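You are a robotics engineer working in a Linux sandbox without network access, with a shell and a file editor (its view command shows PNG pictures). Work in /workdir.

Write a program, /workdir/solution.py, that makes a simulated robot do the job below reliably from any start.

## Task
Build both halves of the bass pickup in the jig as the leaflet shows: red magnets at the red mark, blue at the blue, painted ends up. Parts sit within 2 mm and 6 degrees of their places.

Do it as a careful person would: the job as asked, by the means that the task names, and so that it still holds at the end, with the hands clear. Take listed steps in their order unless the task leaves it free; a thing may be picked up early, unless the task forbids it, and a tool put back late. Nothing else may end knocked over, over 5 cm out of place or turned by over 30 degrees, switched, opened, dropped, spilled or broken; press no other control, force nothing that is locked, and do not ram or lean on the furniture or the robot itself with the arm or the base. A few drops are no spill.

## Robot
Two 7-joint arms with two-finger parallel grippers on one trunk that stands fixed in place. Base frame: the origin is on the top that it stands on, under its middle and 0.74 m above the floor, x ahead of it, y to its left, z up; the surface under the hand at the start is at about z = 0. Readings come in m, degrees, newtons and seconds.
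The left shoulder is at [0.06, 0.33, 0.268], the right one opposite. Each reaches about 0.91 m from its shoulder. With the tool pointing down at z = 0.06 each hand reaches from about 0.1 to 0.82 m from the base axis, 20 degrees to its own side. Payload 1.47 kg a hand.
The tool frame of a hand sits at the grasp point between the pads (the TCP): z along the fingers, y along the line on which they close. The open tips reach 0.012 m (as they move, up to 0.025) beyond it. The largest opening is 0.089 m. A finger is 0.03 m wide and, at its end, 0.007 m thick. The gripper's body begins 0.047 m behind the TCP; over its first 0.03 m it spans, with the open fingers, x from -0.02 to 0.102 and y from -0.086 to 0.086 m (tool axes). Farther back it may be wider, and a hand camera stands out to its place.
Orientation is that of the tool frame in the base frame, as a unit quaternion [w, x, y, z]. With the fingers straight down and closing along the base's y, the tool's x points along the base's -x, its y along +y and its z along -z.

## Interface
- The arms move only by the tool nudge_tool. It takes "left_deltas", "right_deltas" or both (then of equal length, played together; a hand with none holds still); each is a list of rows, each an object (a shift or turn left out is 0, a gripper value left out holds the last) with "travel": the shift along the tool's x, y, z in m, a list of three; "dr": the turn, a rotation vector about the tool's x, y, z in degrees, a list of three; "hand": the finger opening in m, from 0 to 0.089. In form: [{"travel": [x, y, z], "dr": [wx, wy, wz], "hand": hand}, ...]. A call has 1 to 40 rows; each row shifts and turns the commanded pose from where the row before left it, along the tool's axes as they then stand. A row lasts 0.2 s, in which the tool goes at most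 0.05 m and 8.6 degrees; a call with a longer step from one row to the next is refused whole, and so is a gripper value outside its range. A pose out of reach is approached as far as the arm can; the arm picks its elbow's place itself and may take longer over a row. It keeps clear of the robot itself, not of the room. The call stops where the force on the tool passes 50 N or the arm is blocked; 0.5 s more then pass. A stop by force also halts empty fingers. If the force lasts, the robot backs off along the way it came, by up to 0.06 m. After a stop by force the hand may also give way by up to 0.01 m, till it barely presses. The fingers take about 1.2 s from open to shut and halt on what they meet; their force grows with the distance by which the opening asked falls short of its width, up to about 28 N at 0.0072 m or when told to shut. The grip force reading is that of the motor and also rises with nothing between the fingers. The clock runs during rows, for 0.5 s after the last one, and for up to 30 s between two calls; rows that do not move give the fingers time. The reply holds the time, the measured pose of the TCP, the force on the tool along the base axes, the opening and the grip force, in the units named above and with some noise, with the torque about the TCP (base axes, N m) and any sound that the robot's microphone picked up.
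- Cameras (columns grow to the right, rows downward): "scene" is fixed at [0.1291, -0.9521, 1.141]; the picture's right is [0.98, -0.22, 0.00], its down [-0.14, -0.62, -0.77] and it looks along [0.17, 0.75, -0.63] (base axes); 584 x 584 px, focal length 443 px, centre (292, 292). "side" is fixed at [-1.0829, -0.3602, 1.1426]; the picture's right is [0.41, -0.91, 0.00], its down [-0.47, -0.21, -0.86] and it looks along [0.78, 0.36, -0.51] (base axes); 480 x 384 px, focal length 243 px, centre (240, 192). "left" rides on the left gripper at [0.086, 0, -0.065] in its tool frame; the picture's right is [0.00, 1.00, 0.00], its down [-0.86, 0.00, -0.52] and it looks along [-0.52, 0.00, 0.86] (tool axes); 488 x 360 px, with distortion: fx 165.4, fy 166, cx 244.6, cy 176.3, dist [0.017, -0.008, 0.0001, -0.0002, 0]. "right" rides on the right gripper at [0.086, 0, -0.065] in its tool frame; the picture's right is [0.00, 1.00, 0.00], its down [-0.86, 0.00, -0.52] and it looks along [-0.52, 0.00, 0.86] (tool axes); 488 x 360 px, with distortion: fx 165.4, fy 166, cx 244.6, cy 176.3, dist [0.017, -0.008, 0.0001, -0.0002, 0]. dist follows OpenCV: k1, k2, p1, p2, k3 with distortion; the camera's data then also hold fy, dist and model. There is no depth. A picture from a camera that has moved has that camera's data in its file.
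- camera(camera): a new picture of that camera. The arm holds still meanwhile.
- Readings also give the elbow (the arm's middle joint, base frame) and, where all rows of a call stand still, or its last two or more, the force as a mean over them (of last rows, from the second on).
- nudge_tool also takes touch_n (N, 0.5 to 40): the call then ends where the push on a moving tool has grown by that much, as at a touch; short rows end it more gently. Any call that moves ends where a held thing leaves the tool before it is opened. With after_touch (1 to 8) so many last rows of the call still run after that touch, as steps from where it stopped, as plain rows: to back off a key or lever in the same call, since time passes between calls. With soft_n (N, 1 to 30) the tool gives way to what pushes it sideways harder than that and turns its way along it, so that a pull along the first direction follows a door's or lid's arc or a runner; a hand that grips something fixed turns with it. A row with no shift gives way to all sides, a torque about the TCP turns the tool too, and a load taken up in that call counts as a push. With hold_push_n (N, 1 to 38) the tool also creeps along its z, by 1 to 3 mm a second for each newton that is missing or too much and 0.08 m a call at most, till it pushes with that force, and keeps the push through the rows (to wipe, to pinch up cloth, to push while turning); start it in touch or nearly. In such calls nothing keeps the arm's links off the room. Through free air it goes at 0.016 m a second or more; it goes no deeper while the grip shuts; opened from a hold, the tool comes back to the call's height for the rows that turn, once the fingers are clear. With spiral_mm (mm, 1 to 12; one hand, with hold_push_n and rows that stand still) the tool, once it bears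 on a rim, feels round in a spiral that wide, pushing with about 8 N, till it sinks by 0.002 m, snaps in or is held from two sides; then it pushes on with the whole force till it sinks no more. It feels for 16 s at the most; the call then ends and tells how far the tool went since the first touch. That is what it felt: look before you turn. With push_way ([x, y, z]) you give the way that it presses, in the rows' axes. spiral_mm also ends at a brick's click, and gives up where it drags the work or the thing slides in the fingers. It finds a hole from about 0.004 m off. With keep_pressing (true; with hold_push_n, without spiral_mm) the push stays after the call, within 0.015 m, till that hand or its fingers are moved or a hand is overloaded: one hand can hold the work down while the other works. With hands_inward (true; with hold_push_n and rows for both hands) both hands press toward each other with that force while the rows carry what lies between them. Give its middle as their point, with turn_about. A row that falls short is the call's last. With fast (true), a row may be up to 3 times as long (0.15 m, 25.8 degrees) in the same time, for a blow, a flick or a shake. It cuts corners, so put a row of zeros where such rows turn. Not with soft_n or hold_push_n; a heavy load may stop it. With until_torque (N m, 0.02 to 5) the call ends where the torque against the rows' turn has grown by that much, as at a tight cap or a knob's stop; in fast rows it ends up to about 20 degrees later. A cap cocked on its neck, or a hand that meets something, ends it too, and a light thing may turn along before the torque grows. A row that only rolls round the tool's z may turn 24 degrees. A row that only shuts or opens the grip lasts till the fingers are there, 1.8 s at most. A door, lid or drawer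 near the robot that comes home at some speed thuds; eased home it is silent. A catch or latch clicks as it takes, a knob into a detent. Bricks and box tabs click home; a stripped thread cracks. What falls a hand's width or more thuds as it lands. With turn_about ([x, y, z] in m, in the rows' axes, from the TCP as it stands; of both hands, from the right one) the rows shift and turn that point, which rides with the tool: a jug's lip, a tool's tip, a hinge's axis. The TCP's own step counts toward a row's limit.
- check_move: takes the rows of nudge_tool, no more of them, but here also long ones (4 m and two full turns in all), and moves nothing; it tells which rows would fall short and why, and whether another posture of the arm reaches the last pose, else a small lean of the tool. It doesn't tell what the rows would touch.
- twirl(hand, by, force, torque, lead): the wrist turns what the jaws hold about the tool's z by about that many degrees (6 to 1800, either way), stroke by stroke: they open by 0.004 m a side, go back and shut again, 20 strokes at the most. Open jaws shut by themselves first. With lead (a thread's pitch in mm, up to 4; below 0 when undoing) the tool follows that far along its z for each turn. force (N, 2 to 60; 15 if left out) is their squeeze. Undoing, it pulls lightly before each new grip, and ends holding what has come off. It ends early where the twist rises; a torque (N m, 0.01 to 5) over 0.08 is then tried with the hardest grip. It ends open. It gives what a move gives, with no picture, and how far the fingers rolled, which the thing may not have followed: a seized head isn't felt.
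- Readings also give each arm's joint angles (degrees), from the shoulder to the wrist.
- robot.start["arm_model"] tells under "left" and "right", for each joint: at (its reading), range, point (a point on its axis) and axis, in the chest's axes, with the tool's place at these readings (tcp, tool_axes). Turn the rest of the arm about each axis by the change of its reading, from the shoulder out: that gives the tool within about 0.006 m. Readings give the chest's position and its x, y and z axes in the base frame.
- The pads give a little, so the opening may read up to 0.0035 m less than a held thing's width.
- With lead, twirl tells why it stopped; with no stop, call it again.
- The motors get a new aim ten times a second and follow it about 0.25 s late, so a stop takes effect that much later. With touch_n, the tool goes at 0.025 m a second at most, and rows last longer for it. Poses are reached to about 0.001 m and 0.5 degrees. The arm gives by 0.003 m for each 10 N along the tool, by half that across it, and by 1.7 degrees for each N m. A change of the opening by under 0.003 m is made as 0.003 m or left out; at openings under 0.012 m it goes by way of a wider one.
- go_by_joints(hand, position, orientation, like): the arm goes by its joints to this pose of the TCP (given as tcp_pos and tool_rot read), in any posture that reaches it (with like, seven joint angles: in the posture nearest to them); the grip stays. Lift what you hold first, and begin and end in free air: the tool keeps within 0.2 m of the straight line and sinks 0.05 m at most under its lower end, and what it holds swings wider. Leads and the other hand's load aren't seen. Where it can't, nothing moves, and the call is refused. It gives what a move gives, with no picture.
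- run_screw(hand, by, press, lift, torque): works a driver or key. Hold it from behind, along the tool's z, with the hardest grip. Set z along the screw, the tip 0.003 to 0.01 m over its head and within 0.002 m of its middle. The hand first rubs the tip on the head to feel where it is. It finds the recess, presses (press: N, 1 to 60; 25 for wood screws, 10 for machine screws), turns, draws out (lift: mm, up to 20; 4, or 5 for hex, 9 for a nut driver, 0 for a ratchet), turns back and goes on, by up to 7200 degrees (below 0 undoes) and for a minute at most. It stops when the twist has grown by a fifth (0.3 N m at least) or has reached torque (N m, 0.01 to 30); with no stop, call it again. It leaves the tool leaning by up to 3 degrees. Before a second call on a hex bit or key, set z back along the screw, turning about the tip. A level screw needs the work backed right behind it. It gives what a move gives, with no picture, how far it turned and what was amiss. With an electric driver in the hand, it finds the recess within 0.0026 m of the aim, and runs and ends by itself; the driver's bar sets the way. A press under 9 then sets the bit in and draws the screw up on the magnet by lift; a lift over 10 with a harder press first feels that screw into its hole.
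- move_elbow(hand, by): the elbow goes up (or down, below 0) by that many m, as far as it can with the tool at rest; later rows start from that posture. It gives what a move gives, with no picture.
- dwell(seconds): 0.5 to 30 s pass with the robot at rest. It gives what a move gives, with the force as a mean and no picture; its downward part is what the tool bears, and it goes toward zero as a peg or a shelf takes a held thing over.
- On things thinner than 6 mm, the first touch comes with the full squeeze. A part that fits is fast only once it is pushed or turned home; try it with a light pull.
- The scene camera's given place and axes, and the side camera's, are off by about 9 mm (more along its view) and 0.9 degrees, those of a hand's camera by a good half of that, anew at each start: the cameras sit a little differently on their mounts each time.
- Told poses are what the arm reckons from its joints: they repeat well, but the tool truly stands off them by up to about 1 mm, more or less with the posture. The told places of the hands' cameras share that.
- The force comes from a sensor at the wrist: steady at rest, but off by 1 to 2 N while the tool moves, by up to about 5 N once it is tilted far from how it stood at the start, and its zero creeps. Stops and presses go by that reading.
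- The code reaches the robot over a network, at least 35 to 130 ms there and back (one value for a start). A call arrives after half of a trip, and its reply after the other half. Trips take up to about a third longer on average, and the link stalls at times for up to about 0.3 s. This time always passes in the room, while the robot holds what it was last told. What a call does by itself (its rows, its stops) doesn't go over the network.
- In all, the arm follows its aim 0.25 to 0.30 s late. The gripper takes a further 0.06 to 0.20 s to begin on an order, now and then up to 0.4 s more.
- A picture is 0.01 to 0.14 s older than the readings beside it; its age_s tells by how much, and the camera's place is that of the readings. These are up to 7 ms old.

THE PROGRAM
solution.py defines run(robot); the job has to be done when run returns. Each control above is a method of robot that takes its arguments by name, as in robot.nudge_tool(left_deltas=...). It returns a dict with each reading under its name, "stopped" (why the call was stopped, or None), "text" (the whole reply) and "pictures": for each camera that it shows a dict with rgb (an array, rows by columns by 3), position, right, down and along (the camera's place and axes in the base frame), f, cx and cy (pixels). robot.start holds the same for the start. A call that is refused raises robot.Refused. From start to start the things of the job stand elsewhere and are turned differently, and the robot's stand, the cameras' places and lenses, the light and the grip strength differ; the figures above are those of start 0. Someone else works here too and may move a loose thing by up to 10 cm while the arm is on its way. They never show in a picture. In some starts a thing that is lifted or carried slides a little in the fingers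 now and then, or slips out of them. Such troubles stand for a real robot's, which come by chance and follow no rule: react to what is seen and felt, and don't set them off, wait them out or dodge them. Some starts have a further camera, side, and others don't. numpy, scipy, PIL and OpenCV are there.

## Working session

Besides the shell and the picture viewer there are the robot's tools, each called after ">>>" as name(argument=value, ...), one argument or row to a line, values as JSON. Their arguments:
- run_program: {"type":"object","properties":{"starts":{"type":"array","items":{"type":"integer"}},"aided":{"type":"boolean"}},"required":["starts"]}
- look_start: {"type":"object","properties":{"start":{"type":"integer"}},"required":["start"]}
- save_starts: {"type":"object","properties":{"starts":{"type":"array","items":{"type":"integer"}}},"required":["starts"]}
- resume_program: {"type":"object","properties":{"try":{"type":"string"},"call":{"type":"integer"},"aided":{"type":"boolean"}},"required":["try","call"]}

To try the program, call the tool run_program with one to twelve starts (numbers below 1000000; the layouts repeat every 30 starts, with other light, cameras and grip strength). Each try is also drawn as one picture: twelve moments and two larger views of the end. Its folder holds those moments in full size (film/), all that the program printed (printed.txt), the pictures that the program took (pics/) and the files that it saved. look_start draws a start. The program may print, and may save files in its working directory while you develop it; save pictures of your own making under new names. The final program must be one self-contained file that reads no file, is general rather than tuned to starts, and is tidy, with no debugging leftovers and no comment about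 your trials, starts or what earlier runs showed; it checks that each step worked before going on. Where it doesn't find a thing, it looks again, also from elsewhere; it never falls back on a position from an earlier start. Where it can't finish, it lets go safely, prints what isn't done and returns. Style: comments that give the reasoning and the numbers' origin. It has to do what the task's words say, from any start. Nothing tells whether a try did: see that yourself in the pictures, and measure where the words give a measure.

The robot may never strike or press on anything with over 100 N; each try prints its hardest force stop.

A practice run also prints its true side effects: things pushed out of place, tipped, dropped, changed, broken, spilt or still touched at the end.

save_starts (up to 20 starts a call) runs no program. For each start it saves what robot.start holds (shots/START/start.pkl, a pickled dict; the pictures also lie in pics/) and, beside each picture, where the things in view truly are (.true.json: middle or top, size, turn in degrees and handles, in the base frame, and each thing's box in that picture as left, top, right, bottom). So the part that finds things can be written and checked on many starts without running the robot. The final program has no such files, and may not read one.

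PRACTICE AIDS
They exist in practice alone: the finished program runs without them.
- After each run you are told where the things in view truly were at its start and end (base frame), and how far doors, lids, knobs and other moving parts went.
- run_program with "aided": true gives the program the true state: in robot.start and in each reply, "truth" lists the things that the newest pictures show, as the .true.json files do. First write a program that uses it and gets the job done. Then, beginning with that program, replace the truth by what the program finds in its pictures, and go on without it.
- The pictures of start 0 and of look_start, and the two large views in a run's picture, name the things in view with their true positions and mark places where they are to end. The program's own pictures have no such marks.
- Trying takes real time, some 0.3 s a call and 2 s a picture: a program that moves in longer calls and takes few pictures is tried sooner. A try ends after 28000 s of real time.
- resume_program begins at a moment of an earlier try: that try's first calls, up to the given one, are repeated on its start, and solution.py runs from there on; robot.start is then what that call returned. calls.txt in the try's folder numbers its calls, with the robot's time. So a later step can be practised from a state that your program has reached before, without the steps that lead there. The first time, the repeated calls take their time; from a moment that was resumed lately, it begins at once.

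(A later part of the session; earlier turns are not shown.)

```bash
cd /workdir && cat src/c_view.py
```

```text
# --------------------------------------------------------------------------- pictures

class View:
    """One picture of a hand's camera, with the geometry that goes with it."""

    def __init__(self, picture, arm):
        self.arm, self.tool = arm, arm.pose
        self.rgb = picture["rgb"].astype(np.float32)
        self.focal = np.array([picture["f"], picture.get("fy", picture["f"])])
        self.centre = np.array([picture["cx"], picture["cy"]])
        self.dist = np.array(picture.get("dist", np.zeros(5)))
        u, _, vt = np.linalg.svd(np.transpose([picture[k] for k in ("right", "down", "along")]))
        # The picture's own position is rounded to 1 mm; the tool's reading is ten times finer.
        self.told = Pose(self.tool(arm.eye), u @ vt)
        # What blocks the view, as boxes (a frame and two corners): each finger and its knuckle.
        half, tip = arm.opening / 2, tip_reach(arm.opening)
        self.blinds = [(self.tool, [-0.0158, side * (half + 0.3 * MM), -0.06], [0.0158, side * (half + thick), end])
                       for side in (1, -1) for thick, end in ((0.011, tip + 0.5 * MM), (0.045, tip - 0.036))]

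    def past(self, things, margin):
        """The same view, for whatever shows past some things."""
        view = copy.copy(self)
        view.blinds = self.blinds + [(thing.pose, corners(thing.kind).min(0) - margin,
                                      corners(thing.kind).max(0) + margin) for thing in things]
        return view

    def camera(self, mount=None):
        return self.told.varied(self.arm.mount if mount is None else mount)

    def project(self, points, mount=None):
        camera = self.camera(mount)
        local = (np.asarray(points) - camera.p) @ camera.R
        flat = np.clip(local[..., :2] / np.maximum(local[..., 2:], 1e-4), -2.2, 2.2)
        x, y = flat[..., 0], flat[..., 1]
        k1, k2, p1, p2, k3 = self.dist
        r2 = np.minimum(x * x + y * y, 4.0)
        radial = 1 + r2 * (k1 + r2 * (k2 + r2 * k3))
        bent = np.stack([x * radial + 2 * p1 * x * y + p2 * (r2 + 2 * x * x),
                         y * radial + 2 * p2 * x * y + p1 * (r2 + 2 * y * y)], -1)
        return bent * self.focal + self.centre

    def rays(self, pixels):
        matrix = np.diag([*self.focal, 1.0])
        matrix[:2, 2] = self.centre
        flat = cv2.undistortPoints(np.reshape(pixels, (-1, 1, 2)).astype(float), matrix, self.dist)
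        return np.c_[flat[:, 0], np.ones(len(flat))] @ self.camera().R.T

    def on_level(self, pixels, z):
        """Where the pixels' rays meet the level z."""
        origin, rays = self.camera().p, self.rays(pixels)
        return origin + rays * ((z - origin[2]) / np.minimum(rays[:, 2:], -1e-6))

    def sample(self, pixels, image=None):
        image = self.rgb if image is None else image
        grid = np.asarray(pixels, np.float32).reshape(-1, pixels.shape[-2], 2)
        values = cv2.remap(image, grid, None, cv2.INTER_CUBIC, borderMode=cv2.BORDER_REPLICATE)
        return values.reshape(pixels.shape[:-1] + image.shape[2:])

    def sees(self, points):
        """Which points lie in the picture and are not hidden."""
        pixels = self.project(points)
        height, width = self.rgb.shape[:2]
        seen = (pixels.min(-1) > 4) & (pixels[..., 0] < width - 5) & (pixels[..., 1] < height - 75)
        for frame, *ends in self.blinds:
            eye = frame.inv()(self.camera().p)
            way = frame.inv()(points) - eye
            way[abs(way) < 1e-9] = 1e-9
            a, b = ((corner - eye) / way for corner in ends)
            enter, leave = np.minimum(a, b).max(-1), np.maximum(a, b).min(-1)
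            seen &= (enter > leave) | (enter > 1)
        return seen


# --------------------------------------------------------------------------- fitting outlines

# Colour keys: the weights for red, green and blue under which a shape is brighter than
# what lies around it. ANY takes an edge between any two colours.
ANY = np.zeros(3)
BRIGHT = np.ones(3) / np.sqrt(3)
DARK = -BRIGHT
PAINT = {"red": unit([1.0, -1.45, 0.45]), "blue": unit([0.35, -1.35, 1.0])}


def edges(points, tangents, inside, key):
    """Samples of an outline, one to a row: place, direction, a point inside, colour key."""
    points = np.asarray(points, float)
    return np.hstack([np.broadcast_to(part, points.shape) for part in (points, tangents, inside, key)])


def oblong(length, width, key, middle=(0, 0, 0), corner=3 * MM):
    """The straight sides of a level rectangle, sampled every 2.5 mm."""
    sides = []
    for along, across, span, reach in ((0, 1, length, width), (1, 0, width, length)):
        steps = np.linspace(corner - span / 2, span / 2 - corner, int(span / 0.0025) - 1)
        for sign in (1, -1):
            points = np.outer(steps, np.eye(3)[along]) + np.eye(3)[across] * sign * reach / 2
            sides.append(edges(points + middle, np.eye(3)[along], middle, key))
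    return np.vstack(sides)


def arc(middle, radius, key, start=0.0, span=2 * np.pi, count=16, inside=None):
    angle = start + span * (np.arange(count) + 0.5) / count
    cos, sin = np.cos(angle), np.sin(angle)
    return edges(np.c_[cos, sin, 0 * cos] * radius + middle, np.c_[-sin, cos, 0 * cos],
                 middle if inside is None else inside, key)


def find_edges(view, pose, outline, reach, swell):
    """For each visible sample: its place, the edge pixel found within `reach` px across the
    outline (grown by `swell` px), the direction across, and whether there was an edge at all."""
    outline = outline[view.sees(pose(outline[:, :3]))]
    points, keys = outline[:, :3], outline[:, 9:]
    if not len(points):
        return points, np.zeros((0, 2)), np.zeros((0, 2)), np.zeros(0, bool)
    pixels = view.project(pose(points))
    along = view.project(pose(points + outline[:, 3:6] * 1e-4)) - pixels
    along /= np.maximum(np.linalg.norm(along, axis=1, keepdims=True), 1e-9)
    across = along[:, ::-1] * [1, -1]
    across *= np.sign(((pixels - view.project(pose(outline[:, 6:9]))) * across).sum(1))[:, None]
    pixels = pixels + across * swell
    steps = np.arange(-reach - 1, reach + 1.01, 0.25)
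    lines = pixels[:, None] + across[:, None] * steps[:, None]
    profile = sum(view.sample(lines + k * along[:, None]) for k in (-0.7, 0, 0.7)) / 3
    slope = ndimage.gaussian_filter1d(profile, 2.0, axis=1, order=1) * 4
    strength = np.where(keys.any(1)[:, None], -(slope * keys[:, None]).sum(2),
                        np.linalg.norm(slope, axis=2))
    peaks = (strength == ndimage.maximum_filter1d(strength, 3, axis=1)) & (abs(steps) <= reach)
    best = np.clip((strength * peaks * np.exp(-(steps / reach) ** 2)).argmax(1), 1, len(steps) - 2)
    rows = np.arange(len(points))
    a, b, c = (strength[rows, best + k] for k in (-1, 0, 1))
    offset = steps[best] + 0.125 * np.clip((a - c) / np.minimum(a - 2 * b + c, -1e-9), -1, 1)
    found = peaks[rows, best] & (b > 2.5)       # grain alone gives up to 2 levels a pixel
    return points, pixels + across * offset[:, None], across, found


def leeway(x=0.0, y=0.0, z=0.0, roll=0.0, pitch=0.0, yaw=0.0, swell=0.0):
    """How far a pose may be off along and about its own axes, in mm and degrees, and by how
    many pixels the thing may look larger or smaller all round."""
    return np.maximum(np.r_[np.array([x, y, z]) * MM, np.radians([roll, pitch, yaw]), swell], 1e-7)


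MOUNT_LEEWAY = leeway(6, 6, 6, 0.6, 0.6, 0.6)[:6]       # the makers' figures for a hand's camera
BLEED = 0.6     # in a soft picture, a bright bench eats up to a pixel into a magnet's paint


def fit(views, shape, guess, loose, reaches=(4, 2.5, 1.5, 1.5), calibrate=False):
    """The pose at which a shape's outline lies best on the edges in the views.

    `shape(eye)` gives the outline as seen from a point in its own frame. With `calibrate`
    the camera's mount is solved for, too. The pose gets a `match`: the share of the visible
    outline that lies within 0.8 px of an edge, and `seen`: the share that is visible."""
    arm = views[0].arm
    scale = np.r_[loose, MOUNT_LEEWAY] if calibrate else loose
    state = np.r_[np.zeros(7), arm.mount / MOUNT_LEEWAY] if calibrate else np.zeros(7)

    def misfit(state, pairs):
        change, swell, mount = np.split(state * scale, [6, 7])
        pose, mount = guess.varied(change), mount if calibrate else None
        return swell + np.concatenate([((view.project(pose(points), mount) - pixels) * across).sum(1)
                                       for view, (points, pixels, across, _) in zip(views, pairs)])

    for reach in reaches:
        pose, swell = guess.varied((state * scale)[:6]), state[6] * scale[6]
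        outlines = [shape(pose.inv()(view.camera().p)) for view in views]
        pairs = [find_edges(view, pose, outline, reach, swell) for view, outline in zip(views, outlines)]
        found = np.concatenate([pair[3] for pair in pairs])
        error = misfit(state, pairs)
        slopes = np.transpose([(misfit(state + step * 1e-6 / scale, pairs) - error) * size / 1e-6
                               for step, size in zip(np.eye(len(state)), scale)])
        change = np.zeros(len(state))
        for tolerance in np.geomspace(reach, max(0.35, reach / 5), 5):
            # Stray edges weigh little. Neighbouring samples share their errors, so each
            # counts as good to 0.6 px only, though it scatters by 0.2.
            weight = found / (1 + ((error + slopes @ change) / tolerance) ** 2) / 0.6 ** 2
            change = -np.linalg.solve(slopes.T @ (slopes * weight[:, None]) + np.eye(len(state)),
                                      slopes.T @ (error * weight) + state)
        state = state + change
        if calibrate:
            arm.mount = state[7:] * MOUNT_LEEWAY
    pose = guess.varied((state * scale)[:6])
    pose.match = np.sum(found & (abs(misfit(state, pairs)) < 0.8)) / max(len(found), 1)
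    pose.seen = len(found) / sum(map(len, outlines))
    return pose


# --------------------------------------------------------------------------- the things
# Sizes in m, measured by triangulation. A thing's frame has its origin in the middle of its
# top face (for a magnet: of its painted end), z up and x along its length.

COLOURS = ("red", "blue")
SIZE = {"plate": (0.056, 0.026, 0.002), "coil": (0.056, 0.026, 0.016), "cover": (0.061, 0.031, 0.014),
        "jig": (0.190, 0.130, 0.018), "stand": (0.140, 0.096, 0.018),
        "bracket": (0.012, 0.034, 0.005),
        "red": (0.008, 0.008, 0.020), "blue": (0.008, 0.008, 0.020),
        "coil on edge": (0.056, 0.016, 0.026), "cover on edge": (0.061, 0.014, 0.031),
        "upturned cover": (0.061, 0.031, 0.014)}
# How a part may come to rest after a fall. Plates and coils are the same either way up.
TUMBLED = {"coil on edge": "coil", "cover on edge": "cover", "upturned cover": "cover"}
COVER_DEPTH = 0.0125
JIG_TOP, BOARD_TOP, STAND_HOLE_FLOOR = SIZE["jig"][2], 0.008, 0.012
BRACKETS = np.array([[x, 0, SIZE["bracket"][2]] for x in (-0.026, 0.026)])    # from a nest's middle
NEST = {"red": np.array([-0.040, 0.022, 0]), "blue": np.array([0.040, -0.022, 0])}
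MARK = {"red": np.array([-0.040, 0.051, 0]), "blue": np.array([0.040, -0.051, 0])}
MARK_SIZE = (0.062, 0.014)
HOLES = np.outer([-0.018, -0.006, 0.006, 0.018], [1, 0, 0])
HOLE_RADIUS = {"coil": 0.0041, "cover": 0.0044}
STAND_HOLES = np.array([[x, y, 0] for x in (-0.048, -0.016, 0.016, 0.048) for y in (-0.026, 0.026)])
MAGNET_RADIUS, MAGNET_LENGTH = 0.004, 0.020
BAND = (0.001, 0.0045)      # the paint's full width lies this far below the chamfered end
CAP = -UP * np.mean(BAND)

OUTLINE = {
    "jig": np.vstack([oblong(*MARK_SIZE, PAINT[c], MARK[c] + 0.3 * MM * UP, 1.5 * MM) for c in COLOURS]),
    "plate": oblong(0.0555, 0.0256, ANY),       # its edges are rounded off a little
    "upturned cover": oblong(0.061, 0.031, BRIGHT),
    "cover on edge": oblong(0.059, 0.014, BRIGHT),
    "coil on edge": oblong(0.052, 0.0135, ANY, -1.5 * MM * UP),     # the copper between its flanges
    **{kind: oblong(*SIZE[kind][:2], ANY) for kind in ("coil", "cover", "stand")},
}


def flat_shape(kind, holes=()):
    """The outline of a thing's top face, with those of its four holes that are open."""
    outline = np.vstack([OUTLINE[kind], *(arc(hole, HOLE_RADIUS[kind], DARK) for hole in holes)])
    return lambda eye: outline


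def upturned_shape(eye):
    """The outline of a cover's rim, and of as much of its holes as shows through it."""
    holes = np.vstack([arc(hole - UP * COVER_DEPTH, HOLE_RADIUS["cover"], ANY) for hole in HOLES])
    at_rim = holes[:, :3] + (eye - holes[:, :3]) * COVER_DEPTH / (eye[2] + COVER_DEPTH)
    shows = (abs(at_rim) < np.divide(SIZE["cover"], 2) - 2 * MM).all(1)
    return np.vstack([OUTLINE["upturned cover"], holes[shows]])


def magnet_shape(colour, body=False):
    """The outline of a magnet's painted end and, with `body`, of its bare steel too."""
    def shape(eye):
        facing = np.arctan2(eye[1], eye[0])
        near, far = facing - np.pi / 2, facing + np.pi / 2
        key = PAINT[colour]
        parts = [arc(-UP * BAND[0], MAGNET_RADIUS, key, far if eye[2] > 0 else near, np.pi, 10, CAP),
                 arc(-UP * BAND[1], MAGNET_RADIUS, key, near, np.pi, 10, CAP)]
        for side in (near, far):
            rim = np.array([np.cos(side), np.sin(side), 0]) * MAGNET_RADIUS
            parts.append(edges(rim - np.outer(np.linspace(*BAND, 3), UP), UP, CAP, key))
            if body:
                parts.append(edges(rim - np.outer(np.linspace(0.35, 0.9, 8), UP * MAGNET_LENGTH), UP, CAP, ANY))
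        if body:
            parts.append(arc(-UP * (MAGNET_LENGTH - BAND[0]), MAGNET_RADIUS, ANY,
                             far if eye[2] < -MAGNET_LENGTH else near, np.pi, 6, CAP))
        return np.vstack(parts)
    return shape


def loose_shape(kind, body=False):
    if kind in COLOURS:
        return magnet_shape(kind, body)
    if kind == "upturned cover":
        return upturned_shape
    return flat_shape(kind, HOLES if kind in HOLE_RADIUS else ())


def convinces(kind, pose):
    """Whether a close-up fit shows the part. Stray edges make up 0.6 of a large outline at the most."""
    return pose.match > (0.5 if kind in COLOURS else 0.65)


class Thing:
    def __init__(self, kind, pose):
        self.kind, self.pose, self.part = kind, pose, TUMBLED.get(kind, kind)

    @property
    def lies(self):
        """Whether it is a magnet on its side."""
        return bool(self.kind in COLOURS and self.pose.tilt > 45)

    @property
    def upright(self):
        return not self.lies and self.kind not in TUMBLED


def corners(kind):
    return np.array(list(itertools.product((-0.5, 0.5), (-0.5, 0.5), (-1, 0)))) * SIZE[kind]


class Box:
    """The upright box round a thing, squared up with its longest level side."""

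    def __init__(self, kind, pose):
        self.axes = about_z(heading(pose.R[:, np.argmax(np.hypot(*pose.R[:2]) * SIZE[kind])]))
        points = pose(corners(kind)) @ self.axes
        self.low, self.high = points.min(0), points.max(0)
        self.bottom, self.top = self.low[2], self.high[2]

    def distance(self, points):
        """How far points lie beside the box, seen from above; below 0 within it."""
        local = (np.atleast_2d(points) @ self.axes)[:, :2]
        beyond = np.maximum(self.low[:2] - local, local - self.high[:2])
        return np.linalg.norm(beyond.clip(0), axis=1) + beyond.max(1).clip(None, 0)

    def filling(self):
        """Points all over its underside, 4 mm apart at most."""
        x, y = (np.linspace(a, b, int((b - a) / 0.004) + 2) for a, b in zip(self.low[:2], self.high[:2]))
        return np.array(list(itertools.product(x, y, [self.bottom]))) @ self.axes.T
```

```bash
cd /workdir && cat src/d_find.py
```

```text
# --------------------------------------------------------------------------- finding things

def paintedness(rgb, colour):
    """About 0.5 on the paint and below 0.1 on wood, copper, brass and anything grey."""
    r, g, b = np.moveaxis(rgb, -1, 0)
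    if colour == "red":
        return (r - g - 1.5 * np.maximum(g - b, 0)) / (r + 15)
    return (b - np.maximum(r, g) / 2 - r / 2) / (b + 15)


def label_pixels(view):
    """The middles of the jig's red and blue labels in a picture, or None."""
    found = {colour: [] for colour in COLOURS}
    # Bluish light tints the brackets beside the blue label, and glare pales both labels.
    for colour, threshold in itertools.product(COLOURS, (0.3, 0.2, 0.4, 0.14)):
        mask = ndimage.binary_closing(paintedness(view.rgb, colour) > threshold, iterations=2)
        blobs = ndimage.label(mask)[0]
        for index in np.flatnonzero(np.bincount(blobs.ravel()) > 60)[1:]:
            points = view.on_level(np.argwhere(blobs == index)[:, ::-1], JIG_TOP)[:, :2] / MM
            middle, sides, _ = cv2.minAreaRect(points.astype(np.float32))
            # Before the camera is calibrated, sizes may be off by a fifth.
            if np.allclose(sorted(sides, reverse=True), np.divide(MARK_SIZE, MM), rtol=0.2, atol=2):
                found[colour].append(np.r_[np.multiply(middle, MM), JIG_TOP])
    apart = np.linalg.norm(MARK["red"] - MARK["blue"])
    for pair in itertools.product(*found.values()):
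        if abs(np.linalg.norm(pair[0] - pair[1]) / apart - 1) < 0.2:
            return view.project(np.array(pair))
    return None


def jig_in(view):
    """The jig's rough pose from one picture, or None."""
    pixels = label_pixels(view)
    if pixels is None:
        return None
    red, blue = view.on_level(pixels, JIG_TOP)
    return Pose((red + blue) / 2, about_z(heading(blue - red) - heading(MARK["blue"])))


def calibrate_on(views, jig):
    """Solve for the jig's pose and the camera's mount from pictures at several turns of
    the hand: first by the labels' middles, then by their edges."""
    sightings = [(view, label_pixels(view)) for view in views]
    loose = leeway(20, 20, 0, 0, 0, 5)

    def misfit(state):
        marks = jig.varied(state[:6] * loose[:6])(list(MARK.values()))
        return np.concatenate([state, *((view.project(marks, state[6:] * MOUNT_LEEWAY) - pixels).ravel()
                                        for view, pixels in sightings if pixels is not None)])

    state = least_squares(misfit, np.zeros(12), loss="soft_l1", f_scale=2).x
    views[0].arm.mount = state[6:] * MOUNT_LEEWAY
    return fit(views, flat_shape("jig"), jig.varied(state[:6] * loose[:6]), loose,
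               (6, 4, 3, 2, 1.5, 1.5), calibrate=True)


def nearest_views(views, point, count=3):
    """The views that see a point from closest by. They are all of one arm, since the two
    arms' readings differ by a millimetre or two."""
    views = sorted(views, key=lambda view: (not view.sees(np.array([point]))[0],
                                            np.linalg.norm(view.told.p - point)))
    return [view for view in views if view.arm is views[0].arm][:count]


def colour_at(views, points):
    """The median colour at some points, in the first of the views that sees half of them."""
    for view in views:
        seen = view.sees(points)
        if seen.mean() >= 0.5:
            return np.median(view.sample(view.project(points[seen])), axis=0)
    return np.zeros(3)


class EdgeMap:
    """The edges in all views, laid on one level of the bench and sorted by direction.
    What really lies at that level adds up from view to view; the rest is smeared out."""

    CELL, SECTORS = 2 * MM, 8

    def __init__(self, views, z):
        eyes = np.array([view.told.p[:2] for view in views])
        self.z, self.corner = z, eyes.min(0) - 0.2
        x, y = (np.arange(a, b, self.CELL) for a, b in zip(self.corner, eyes.max(0) + 0.2))
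        grid = np.stack(np.meshgrid(x, y, [z], indexing="ij"), -1)[:, :, 0]
        total, weights = 0, 1e-3
        for view in views:
            picture = view.sample(view.project(grid))
            dx, dy = (cv2.Sobel(picture, -1, *order) / 8 for order in ((0, 1), (1, 0)))
            slopes = np.array([np.linalg.norm(dx * np.cos(a) + dy * np.sin(a), axis=2)
                               for a in np.arange(self.SECTORS) * np.pi / self.SECTORS])
            slopes = np.maximum(slopes - np.roll(slopes, self.SECTORS // 2, axis=0), 0)
            slopes = ndimage.maximum_filter(slopes, (1, 2, 2))
            way = view.told.p - grid
            weight = ndimage.binary_erosion(view.sees(grid), iterations=2) * (
                way[..., 2] / np.linalg.norm(way, axis=2)) ** 4      # steep views are the sharp ones
            total, weights = total + slopes / (slopes + 8) * weight, weights + weight
        self.strength = (total / np.maximum(weights, 0.1)).astype(np.float32)

    def oblongs(self, outline, count):
        """The poses at which a rectangle's outline lies best."""
        side = np.round(np.array([heading(np.cross(t, UP) * np.sign(np.cross(t, UP) @ p))
                                  for p, t in zip(outline[:, :3], outline[:, 3:6])])) % 360
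        pad = int(np.linalg.norm(outline[:, :2], axis=1).max() / self.CELL) + 2
        padded = np.pad(self.strength, ((0, 0), (pad, pad), (pad, pad)))
        rows, columns = self.strength.shape[1:]
        best, best_yaw = np.zeros((2, rows, columns), np.float32)
        for yaw in np.arange(0, 180, np.degrees(1.2 / pad)):
            sides = []
            for facing in np.unique(side):
                points = outline[side == facing, :3]
                points = points[np.linspace(0, len(points) - 1, 8).astype(int)] @ about_z(yaw).T
                plane = padded[round((facing + yaw) / 180 * self.SECTORS) % self.SECTORS]
                sides.append(sum(plane[i:i + rows, j:j + columns] for i, j in
                                 np.round(points[:, :2] / self.CELL).astype(int) + pad) / 8)
            score = (sum(sides) / 4 + np.minimum.reduce(sides)) / 2    # all four sides have to show
            best_yaw[score > best] = yaw
            best = np.maximum(best, score)
        peaks = np.argwhere((best == ndimage.maximum_filter(best, 7)) & (best > 0.2))
        poses = []
        for i, j in sorted(peaks, key=lambda peak: -best[tuple(peak)])[:count]:
            poses.append(Pose([*(self.corner + (np.array([i, j]) - 0.5) * self.CELL), self.z], about_z(best_yaw[i, j])))
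        return poses


def bench_picture(view, z, cell=MM):
    """The steep part of a view as a map of the level z: its points, colours and what is seen."""
    steps = np.arange(-1, 1, cell / (view.told.p[2] - z)) * (view.told.p[2] - z) * 1.1
    grid = np.stack(np.meshgrid(view.told.p[0] + steps, view.told.p[1] + steps, [z]), -1)[:, :, 0]
    return grid, view.sample(view.project(grid)), view.sees(grid)


def spots(image, radius, threshold):
    """Indices of the round bright spots in an image: where it curves down in every direction."""
    xx, xy, yy = (ndimage.gaussian_filter(image, 0.6 * radius, order) * (0.6 * radius) ** 2
                  for order in ((2, 0), (1, 1), (0, 2)))
    roundness = -(xx + yy) / 2 - np.hypot((xx - yy) / 2, xy)
    return np.argwhere((roundness == ndimage.maximum_filter(roundness, 5)) & (roundness > threshold))


def hole_rows(view):
    """Rows of four evenly spaced dark holes: the pixels of each row's middle and of its ends."""
    grid, colours, seen = bench_picture(view, 0.02)
    holes = np.array([grid[i, j] for i, j in spots(-np.log(colours.mean(2).clip(0) + 10), 4, 0.04)
                      if seen[i, j]]).reshape(-1, 3)
    rows = []
    for a, b in itertools.combinations(holes, 2):
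        if 0.027 < np.linalg.norm(b - a) < 0.045:       # 36 mm, seen at a slant or at another level
            inner = [np.linalg.norm(holes - (a + (b - a) * t), axis=1).min() for t in (1 / 3, 2 / 3)]
            if max(inner) < 2 * MM:
                rows.append(view.project(np.array([(a + b) / 2, a, b])))
    return rows


def paint_spots(view, colour, jig):
    """The pixels of lone spots of paint as large as a magnet's end. The lettering breaks
    the jig's label up into such spots, so the label is left out."""
    grid, colours, seen = bench_picture(view, JIG_TOP)
    seen &= (abs(jig.inv()(grid) - MARK[colour])[..., :2] > np.divide(MARK_SIZE, 2) + 2 * MM).any(-1)
    paint = paintedness(colours.clip(0), colour)
    ring = np.round(arc(0 * UP, 9, ANY)[:, :2]).astype(int)
    found = []
    for i, j in spots(np.maximum(paint, -0.1), 4, 0.03):
        around = paint[tuple(np.clip(ring + [i, j], 0, len(paint) - 1).T)]
        # A quarter of the ring round it may touch the paint of its neighbours.
        if seen[i, j] and paint[i, j] > 0.12 and np.sort(around)[-5] < 0.5 * paint[i, j]:
            found.append(view.project(grid[i, j])[None])
    return found


def triangulate(views, sightings):
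    """Points on the bench that two or more views agree on. `sightings` holds for each view a
    list of pixel arrays, whose first pixel counts. Yields each point and who saw it."""
    rays = [(view, pixels, view.camera().p, unit(view.rays(pixels[0])[0]))
            for view, seen in zip(views, sightings) for pixels in seen]
    squashes = [np.eye(3) - np.outer(ray[3], ray[3]) for ray in rays]

    def meet(group):
        point = np.linalg.solve(sum(squashes[i] for i in group),
                                sum(squashes[i] @ rays[i][2] for i in group))
        return point, max(np.linalg.norm(squashes[i] @ (point - rays[i][2])) for i in group)

    groups = []
    for pair in itertools.combinations(range(len(rays)), 2):
        a, b = (rays[i] for i in pair)
        if a[0] is not b[0] and a[3] @ b[3] < 0.97:      # rays under 14 degrees apart tell no height
            point, miss = meet(pair)
            if miss < 1.5 * MM and -0.003 < point[2] < 0.057:
                group = [i for i, ray in enumerate(rays)
                         if np.linalg.norm(squashes[i] @ (point - ray[2])) < 3 * MM]
                groups.append((-len({rays[i][0] for i in group}), miss, group))
    taken = set()
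    for _, _, group in sorted(groups):
        if taken.isdisjoint(group):
            taken.update(group)
            yield meet(group)[0], [rays[i][:2] for i in group]


def best_fit(views, shape, guesses, loose):
    """The best of the fits from several first guesses; a nearly perfect one ends the search."""
    poses = []
    for guess in guesses:
        poses.append(fit(views, shape, guess, loose))
        if poses[-1].match > 0.93:
            break
    return max(poses, key=lambda pose: pose.match)


def around(pose, spread=3 * MM):
    """First guesses that together catch a thing within 5 mm of a pose."""
    return [pose.shifted([x * spread, y * spread, 0]) for x in (0, -1, 1) for y in (0, -1, 1)]


def fit_flat(views, kind, guess):
    """A plate, coil or cover lies level, unless it fits clearly better leaning on an edge."""
    shape, level = loose_shape(kind), guess.levelled()
    pose = best_fit(views, shape, around(level), leeway(3, 3, 2, 0, 0, 4))
    if pose.match > 0.93:
        return pose
    wide = SIZE[kind][1] > SIZE[kind][2]        # on its edge, a part would sooner tip over than lean sideways
    leans = [level.varied(np.radians([0, 0, 0, *lean, 0])) for lean in [(18, 0), (-18, 0)] * wide + [(0, 12), (0, -12)]]
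    leaning = best_fit(views, shape, [guess, *leans], leeway(2, 2, 2, 12 * wide, 12, 4))
    return leaning if leaning.match > pose.match + 0.1 else pose


def distinct(things, apart, least):
    """Of things found twice, the better match counts."""
    kept = []
    for thing in sorted(things, key=lambda thing: -thing.pose.match):
        if thing.pose.match > least and all(np.hypot(*(thing.pose.p - other.pose.p)[:2]) > apart for other in kept):
            kept.append(thing)
    return kept


def brass(r, g, b):
    return (b < 0.5 * g) & (g > 0.66 * r)


def copper(r, g, b):
    return (b < 0.6 * g) & (g < 0.66 * r)


def cream(r, g, b):
    """Less yellow than the wood, and tinted neither like the jig nor like its labels."""
    return 0.72 * g < b < 1.03 * g and 0.85 * g < r < 1.15 * g


MATERIAL = {"plate": brass, "coil": copper, "cover": cream}


def kind_by_colour(view, pose):
    """What a top face is made of. A highlight may whiten much of a plate's brass; a coil is
    much darker than the bench, a cover brighter."""
    points = pose([[x, y, 0] for x in np.linspace(-0.024, 0.024, 9) for y in (-0.008, 0.008)])
    if np.mean(brass(*view.sample(view.project(points)).T) & view.sees(points)) > 0.3:
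        return "plate"
    return "cover" if colour_at([view], points).mean() > 0.8 * np.median(view.rgb) else "coil"


def find_holed(views, kind):
    """Upright coils or covers."""
    things = []
    for middle, seers in triangulate(views, [hole_rows(view) for view in views]):
        view, pixels = min(seers, key=lambda seer: np.linalg.norm(seer[0].told.p - middle))
        a, b = view.on_level(pixels[1:], middle[2])
        guess = Pose(middle, about_z(heading(b - a)))
        if kind_by_colour(view, guess) == kind:
            things.append(Thing(kind, fit_flat(nearest_views(views, middle), kind, guess)))
    return things


def find_faces(views, kind):
    """Parts that show no holes on top, by their outline and colour. They may lie on the bench,
    on the board, on the jig (where the plates' risers end, too) or on another part."""
    things = []
    for floor in (0, 0.009, 0.017, 0.026):
        for guess in EdgeMap(views, floor + SIZE[kind][2]).oblongs(OUTLINE[kind], 20):
            thing, close = Thing(kind, guess), nearest_views(views, guess.p)
            face = guess(np.array([[x, y, 0] for x in (-0.35, -0.1, 0.1, 0.35) for y in (-0.2, 0, 0.2)]) * SIZE[kind])
            # A highlight may whiten the face in one view, but not in all.
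            if any(MATERIAL[thing.part](*colour_at([view], face)) for view in close):
                thing.pose = fit_flat(close, kind, guess)
                if kind == "plate" or (thing.pose.match > 0.72 and thing.pose.seen > 0.6):
                    things.append(thing)
                if "on edge" in kind:       # the side of an upright part can pass for so plain a strip
                    thing.pose.match *= 0.8
    return things


def find_parts(views, part, count, is_loose):
    """Plates, coils or covers, however they lie. Tumbled ones are slow to find, and are
    looked for only if fewer than `count` upright ones are plain to see."""
    things = find_faces(views, part) if part == "plate" else find_holed(views, part)
    things = distinct(filter(is_loose, things), 0.02, 0.45)
    if sum(thing.pose.match > 0.88 for thing in things) < count:
        things += [thing for kind in TUMBLED if TUMBLED[kind] == part for thing in find_faces(views, kind)]
    return distinct(filter(is_loose, things), 0.02, 0.45)


def find_stand(views):
    """The magnets' stand: an oblong of its size that is browner and darker than the bench."""
    for guess in EdgeMap(views, SIZE["stand"][2]).oblongs(OUTLINE["stand"], 6):
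        close = nearest_views(views, guess.p)
        r, g, b = colour_at(close, guess(STAND_HOLES * [1, 0.3, 1]))
        if r > 1.1 * g and g > b and g < 0.85 * colour_at(close, guess(OUTLINE["stand"][:, :3] * 1.25))[1]:
            pose = fit(close, flat_shape("stand"), guess, leeway(3, 3, 2, 0, 0, 3))
            if pose.match > 0.5:
                return pose.at_height(SIZE["stand"][2])
    return None


def lying(cap, direction):
    """A magnet that lies with its paint at `cap`, pointing along a heading; its x points up."""
    axes = about_z(direction) @ about_y(90) @ about_z(180)
    return Pose(cap - axes @ CAP, axes)


def fit_lying(views, colour, cap):
    """The steel lies where a stripe beside the paint differs from both of its sides."""
    stripe = np.array([[[0, y, -d] for d in np.linspace(0.008, 0.018, 6)] for y in (0, 0.0062, -0.0062)])

    def contrast(pose):
        middle, left, right = np.concatenate([view.sample(view.project(pose(stripe))) for view in views], 1)
        return np.minimum(*(np.linalg.norm(middle - side, axis=1) for side in (left, right))).mean()

    guess = max((lying(cap, direction) for direction in range(0, 360, 6)), key=contrast)
    return fit(views, magnet_shape(colour, True), guess, leeway(0, 1.5, 1.5, 6, swell=BLEED), (2.5, 1.5, 1.5))


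def find_magnets(views, colour, jig, floor_under):
    """A survey's heights are good to 3 mm. That tells a magnet that stands (paint 17 mm above
    its floor) from one that lies (4 mm) and from those printed on the leaflet."""
    things = []
    for cap, seers in triangulate(views, [paint_spots(view, colour, jig) for view in views]):
        close = nearest_views([view for view, _ in seers], cap)
        pose = fit(close, magnet_shape(colour), Pose(cap - CAP), leeway(2, 2, 2, swell=BLEED), (2, 1.5, 1.5))
        r, g, _ = colour_at(close, arc(cap * [1, 1, 0] + UP * BOARD_TOP, 0.012, ANY)[:, :3])
        floor = max(floor_under(pose.p), BOARD_TOP if g > 1.3 * r else 0)      # the board is green
        height = pose(CAP)[2] - floor
        if -0.003 < height < 0.011:
            things.append(Thing(colour, fit_lying(close, colour, np.r_[cap[:2], floor + MAGNET_RADIUS])))
        elif 0.011 <= height < 0.023:
            match, pose = pose.match, pose.at_height(floor + MAGNET_LENGTH)
            pose.match = match
            things.append(Thing(colour, pose))
    return distinct(things, 0.005, 0.35)
```

```bash
cd /workdir && cat src/e_plan.py
```

```text
# --------------------------------------------------------------------------- ways to hold things

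# How far the finger tips go below a thing's top. On a plate they pass its underside by 2 mm;
# on a magnet they leave 11 mm free, of which 6 go into the coil before it is let go.
DEPTH = {"plate": 0.004, "coil": 0.010, **dict.fromkeys(["cover", *COLOURS, *TUMBLED], 0.009)}
FINGER_EDGE = 0.015     # half a finger's width
AT_EDGE = 0.0105        # this far from a finger's middle, a magnet is flush with its edge
OVER_EDGE = 0.0125      # held this far out, a magnet may touch a wall and the fingers still pass


class Grip:
    """`held` is the thing's pose in the tool, `width` what the jaws span, `room` their gap on
    either side before they shut. `drawback` counts against it when grips are compared.
    A grip `to_pass` leaves the other hand room to take the thing over."""

    def __init__(self, held, width, room, drawback):
        self.held, self.width, self.drawback, self.to_pass = held, width, drawback, False
        self.opening = width + 2 * room
        # What the fingers sweep as they shut; they thicken from 7 mm by 1 mm in 9.
        self.fingers = np.array([[x, side * y, tip_reach(width) - up]
                                 for x in np.linspace(-FINGER_EDGE, FINGER_EDGE, 7) for side in (1, -1)
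                                 for up in (0.001, 0.008, 0.016, 0.028)
                                 for y in np.linspace(width / 2 + MM, self.opening / 2 + 0.007 + up / 9, 3)])


def from_above(kind, along=0.0, room=0.005, drawback=0.0, endwise=False, lean=0):
    """A grip on an upright thing, which sits `along` toward the camera's side of the fingers.
    With a `lean` above 0 that side goes down, and the wrist goes with it."""
    width = SIZE[kind][0 if endwise else 1]
    axes = about_y(lean) @ pointing_down(90 * endwise).T
    return Grip(Pose([along, 0, tip_reach(width) - DEPTH[kind]], axes), width, room, drawback + abs(lean) / 4)


def on_its_side(direction, along, room=0.005, drawback=0.0, lean=0):
    """A grip on a lying magnet. The tips aim 1.5 mm below its underside, to stop on the floor."""
    width = MAGNET_LENGTH if direction % 180 else 2 * MAGNET_RADIUS
    axes = about_y(lean) @ about_z(direction) @ about_y(90)
    lowest = np.sign(lean) * FINGER_EDGE
    middle = [lowest, 0, tip_reach(width)] + about_y(lean) @ [along - lowest, 0, -MAGNET_RADIUS - 1.5 * MM]
    return Grip(Pose(middle + axes[:, 2] * MAGNET_LENGTH / 2, axes), width, room, drawback + abs(lean) / 4)


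def on_its_end(colour, lean, room=0.005, drawback=0.0):
    """A grip on an upright magnet's top that leaves it in the camera's view."""
    return from_above(colour, AT_EDGE - DEPTH[colour] * np.tan(np.radians(lean)), room, drawback, lean=lean)


def grips_for(thing, to_slot, floor):
    """A lean takes the wrist away from an arm's column. It spoils the view and the hold, so
    steep ones, and any on a coil or cover, only serve to fetch a thing to a spare place."""
    kind, grips = thing.kind, []
    leans = () if to_slot else (15, -15, 27, -27)
    for room, tight in ((0.005, 0), (0.0025, 2)):
        if to_slot and not thing.upright:       # a magnet's painted end stands 12 mm clear of the fingers
            grips += [on_its_side(0, 0.017, room, tight) if thing.lies else from_above(kind, 0, room + MM, tight, True)]
            grips[-1].to_pass = True
            continue
        if thing.lies:
            for direction, odd in ((0, 0), (90, 1), (180, 0)):
                grips += [on_its_side(direction, along, room, tight + odd) for along in (0, OVER_EDGE, -OVER_EDGE)]
                grips += [on_its_side(direction, np.sign(lean) * OVER_EDGE, room, tight + odd, lean) for lean in leans]
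        elif kind in COLOURS:
            grips += [on_its_end(kind, lean, room, tight) for lean in (0, 12, 24)]
            grips += [from_above(kind, along, room, tight + odd)        # the fingers hide those at the far edge
                      for along, odd in ((0, 1), (-AT_EDGE, 3), (OVER_EDGE, 3), (-OVER_EDGE, 6))]
            grips += [from_above(kind, AT_EDGE + MM, room, tight + 3, lean=12)]
        elif kind == "plate":
            grips += [from_above(kind, np.sign(lean) * FINGER_EDGE, room, tight, lean=lean) for lean in leans or (15, -15)]
        else:
            grips += [from_above(kind, np.sign(lean) * AT_EDGE, room + MM, tight + 4 * endwise, endwise, lean)
                      for lean in leans for endwise in (False, True)]
        # Off its riser, level tips ride up over a plate; only leaning ones bite, with their corners.
        if thing.part in HOLE_RADIUS or (kind == "plate" and thing.pose.p[2] - max(floor, BOARD_TOP) > 0.006):
            grips += [from_above(kind, along, room + MM, tight + odd, endwise)
                      for along, endwise, odd in ((0, False, 0), (0.012, False, 1), (-0.012, False, 2), (0, True, 4))]
    return grips


def clearance(points, boxes):
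    """The least gap between some points and the boxes that stand higher than they are."""
    return min(box.distance(points[points[:, 2] < box.top]).min(initial=1.0) for box in boxes) if boxes else 1.0


# The corners of the gripper's body and of its camera, and the camera's underside with 5 mm to spare.
HAND = np.array([[0.102, 0, -0.047], [0.102, 0, -0.09], *([x, y, -0.047] for x in (-0.02, 0.02) for y in (-0.07, 0.07))])
CAMERA = np.array([[x, y, -0.042] for x in np.linspace(0.06, 0.102, 6) for y in np.linspace(-0.03, 0.03, 7)])


def strain(arm, tool):
    """How awkward a tool pose is for an arm: 0 is easy, 10 is at the limit."""
    def excess(value, scale):
        return (max(value, 0) / scale) ** 2

    # By check_move, the wrist gets from 0.17 to 0.72 m from its own column and to within 0.13 m
    # of the other one; the hand's corners get to within 0.09 m of either.
    reach, to_other = (np.linalg.norm(tool.backed(WRIST).p[:2] - arm.column * [1, side]) for side in (1, -1))
    hand = tool(HAND)
    to_columns = min(np.linalg.norm(hand[:, :2] - arm.column * [1, side], axis=1).min() for side in (1, -1))
    if not 0.18 < reach < 0.71 or to_other < 0.14 or to_columns < 0.09 or abs(arm.roll(tool)) > ROLL_LIMIT:
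        return np.inf
    # The leaflet stands right behind the work and leans back by 0.73 m for each m of height.
    toward_leaflet = (hand[:, 0] - 0.73 * hand[:, 2]).max()
    return (excess(0.23 - reach, 0.015) + excess(reach - 0.66, 0.02) + excess(0.18 - to_other, 0.013)
            + excess(0.125 - to_columns, 0.012) + excess(toward_leaflet - 0.37, 0.02)
            + excess(0.05 - hand[:, 2].min(), 0.008) + excess(abs(arm.roll(tool)) - 160, 7))


class Plan:
    def __init__(self, cost, arm, thing, grip, pose):
        self.cost, self.arm, self.thing, self.grip, self.pose = cost, arm, thing, grip, pose


# --------------------------------------------------------------------------- the bench

# For each kind: how high its top ends above the jig; how far above that it first meets a
# rim (the brackets, the coil's face, the magnets' ends); and how far above it is let go.
TOP = {"plate": 0.002, "coil": 0.018, "cover": 0.020, "red": 0.022, "blue": 0.022}
RIM = {"plate": 0.005, "coil": 0.003, "cover": 0.016, "red": 0.016, "blue": 0.016}
LET_GO = {"plate": 0.002, "coil": 0.0, "cover": 0.0, "red": 0.010, "blue": 0.010}
SPARE_SPOTS = ([0.045, 0.035, 0], [-0.045, -0.035, 0])      # the jig's two bare quarters


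class Slot:
    """A part's place. It is `tried` once a part was held over it, and `buried` once the next
    layer is on, which both hides the part and keeps it there."""

    def __init__(self, kind, half, hole=np.zeros(3)):
        self.kind, self.half, self.hole = kind, half, hole
        self.filled = self.tried = self.buried = False

    def __str__(self):
        part = f"{self.kind} magnet" if self.kind in COLOURS else self.kind
        return f"a {part} at the {self.half} mark"


class Bench:
    """What is known to stand where, and which hand and grip suit a move best."""

    def __init__(self, arms):
        self.arms, self.jig, self.stand, self.loose = arms, None, None, []
        self.coils = {half: Pose(NEST[half]) for half in COLOURS}      # where they sit in their nests
        self.failed = []        # arms and tool poses that did not work out
        self.ghosts = []        # where a close look did not find what a survey had
        # The leaflet's order: plates, coils, red magnets, blue magnets, covers.
        self.slots = [*(Slot(kind, half) for kind in ("plate", "coil") for half in COLOURS),
                      *(Slot(half, half, hole) for half in COLOURS for hole in HOLES),
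                      *(Slot("cover", half) for half in COLOURS)]

    def place_of(self, slot):
        """A slot in the jig's frame. Magnets and covers follow the coil, which has some play."""
        base = Pose(NEST[slot.half]) if slot.kind == "plate" else self.coils[slot.half]
        return base @ Pose(slot.hole + UP * TOP[slot.kind])

    def open_holes(self, half):
        return [slot.hole for slot in self.slots if slot.kind == half and not slot.filled]

    def missing(self):
        return [slot for slot in self.slots if not slot.filled]

    def seated(self):
        return [Thing(slot.kind, self.jig @ self.place_of(slot)) for slot in self.slots if slot.filled]

    def is_loose(self, thing):
        """Whether a find is more than another sight of a part that is in its place."""
        apart = 0.025 if thing.kind in TUMBLED else 0.006
        return all(np.linalg.norm(other.pose.p - thing.pose.p) > apart
                   for other in self.seated() if other.kind == thing.part)

    def fill(self, slot):
        slot.filled = True
        for earlier in self.slots[:self.slots.index(slot)]:
            earlier.buried |= earlier.half == slot.half and earlier.kind != slot.kind

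    def fixtures(self):
        boxes = [Box("jig", self.jig), *([Box("stand", self.stand)] if self.stand else [])]
        boxes += [Box("bracket", self.jig @ Pose(nest + end)) for nest in NEST.values() for end in BRACKETS]
        return boxes + [Box(thing.kind, thing.pose) for thing in self.seated()]

    def floor_under(self, point):
        """The height of what a magnet at this point would rest on."""
        holes = [(self.stand(STAND_HOLES), STAND_HOLE_FLOOR)] if self.stand else []
        holes += [(self.jig(self.coils[half](HOLES)), JIG_TOP + TOP["plate"]) for half in COLOURS
                  if any(slot.filled for slot in self.slots if (slot.kind, slot.half) == ("coil", half))]
        for places, floor in holes:
            if np.linalg.norm((places - point)[:, :2], axis=1).min() < MAGNET_RADIUS and point[2] < floor + 0.024:
                return floor
        return max([0, *(box.top for box in self.fixtures() if box.distance(point)[0] < MM and box.top < point[2])])

    def others(self, thing):
        return [Box(other.kind, other.pose) for other in self.loose if other is not thing]

    def turnings(self, thing):
        """The poses that are the same to a thing's shape; a magnet's start square to the nearest wall."""
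        if thing.kind in COLOURS and not thing.lies:
            wall = min(self.fixtures(), key=lambda box: abs(box.distance(thing.pose.p)[0]))
            return [Pose(thing.pose.p, wall.axes).spun(degrees) for degrees in range(0, 360, 15)]
        return [thing.pose] if thing.lies else [thing.pose, thing.pose.spun(180)]

    def vacant(self, thing, poses):
        """Those of the poses at which nothing loose lies in the thing's way."""
        others = self.others(thing)
        return [pose for pose in poses if clearance(Box(thing.kind, pose).filling() + UP * MM, others) > MM]

    def ways_in(self, thing, slot):
        """The poses at which a thing can be let go in a slot."""
        place = self.jig @ self.place_of(slot)
        return [pose.raised(LET_GO[slot.kind]) for pose in self.vacant(thing, [place, place.spun(180)])]

    def spare_places(self, thing):
        poses = []
        for spot in SPARE_SPOTS:
            for degrees in range(0, 360, 30 if thing.kind in COLOURS else 180):
                if thing.lies:
                    cap = about_z(degrees)[:, 0] * MAGNET_LENGTH / 3 + UP * MAGNET_RADIUS
                    poses.append(self.jig @ lying(spot + cap, degrees))
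                else:
                    poses.append(self.jig @ Pose(spot + UP * SIZE[thing.kind][2], about_z(degrees)))
        return self.vacant(thing, poses)

    def easiest(self, arm, grip, thing, poses):
        """The least cost at which a hand holds a thing at one of several poses, and that pose."""
        def effort(tool):
            repeats = sum(who is arm and np.linalg.norm(tool.p - failed.p) < 0.008 and angle_between(tool, failed) < 18
                          for who, failed in self.failed)
            return strain(arm, tool) + angle_between(arm.aim, tool) / 300 + 8 * repeats

        others, fixtures, best = self.others(thing), self.fixtures(), (np.inf, None)
        tools = [pose @ grip.held.inv() for pose in poses]
        for cost, pose, tool in sorted(zip(map(effort, tools), poses, tools), key=lambda entry: entry[0]):
            if cost < best[0]:
                points = tool(np.vstack([grip.fingers, CAMERA]))        # the floor merely stops the tips
                points[:, 2] = np.maximum(points[:, 2], Box(thing.kind, pose).bottom + 1.5 * MM)
                # A survey is good to 2 mm, and landing on a fixture does no harm.
                loose, fixed = clearance(points, others) / MM, clearance(points, fixtures) / MM
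                cost += max(5 - min(loose, fixed), 0) ** 2 / 2 if loose > 0 and fixed > -2 else np.inf
                if cost < best[0] and arm.can_descend_to(tool):
                    best = cost, pose
        return best

    def taking_grip(self, arm, thing, slot):
        """The least cost at which a hand that is passed a part puts it in, and its grip."""
        kind = thing.part
        grips = [on_its_end(kind, lean) for lean in (0, 12)] if kind in COLOURS else [from_above(kind, room=0.006)]
        targets = self.ways_in(thing, slot)
        return min(((self.easiest(arm, grip, thing, targets)[0] + grip.drawback, grip) for grip in grips),
                   key=lambda entry: entry[0])

    def plans(self, thing, slot, busy):
        """Each way to bring a thing to a slot or, without a slot, to a spare place."""
        targets = self.ways_in(thing, slot) if slot else self.spare_places(thing)
        grips = grips_for(thing, slot, self.floor_under(thing.pose.p + UP * 0.004))
        for (arm, other), grip in itertools.product(itertools.permutations(self.arms), grips):
            cost, pose = self.easiest(arm, grip, thing, self.turnings(thing))
            if pose is not None:
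                placing = self.taking_grip(other, thing, slot) if grip.to_pass else self.easiest(arm, grip, thing, targets)
                cost += placing[0] + grip.drawback + (arm is not busy) + 3 * (1 - thing.pose.match)
                if cost < np.inf:
                    yield Plan(cost, arm, thing, grip, pose)

    def best_plan(self, slot, busy):
        """The easiest move that fills a slot. If there is none, or only a poor one, a move
        that sets something aside (once): what lies on the nest, else a part or its neighbour."""
        def near(point):
            return [thing for thing in self.loose if Box(thing.kind, thing.pose).distance(point)[0] < 0.035]

        parts = [thing for thing in self.loose if thing.part == slot.kind]
        if not parts:
            raise Setback(f"nothing was found for {slot}")
        direct = [plan for thing in parts for plan in self.plans(thing, slot, busy)]
        best = min(direct, key=lambda plan: plan.cost, default=None)
        if best and best.cost < 25:
            return best, slot
        for things in (near(self.jig(NEST[slot.half])), parts, [t for part in parts for t in near(part.pose.p)]):
            movable = [thing for thing in things
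                       if np.linalg.norm((self.jig(SPARE_SPOTS) - thing.pose.p)[:, :2], axis=1).min() > 0.015]
            aside = min((plan for thing in movable for plan in self.plans(thing, None, busy)),
                        key=lambda plan: plan.cost, default=None)
            if aside and (not best or aside.cost < best.cost - 10):
                return aside, None
        if not best:
            raise Setback(f"no hand can get at the part for {slot}")
        return best, slot
```

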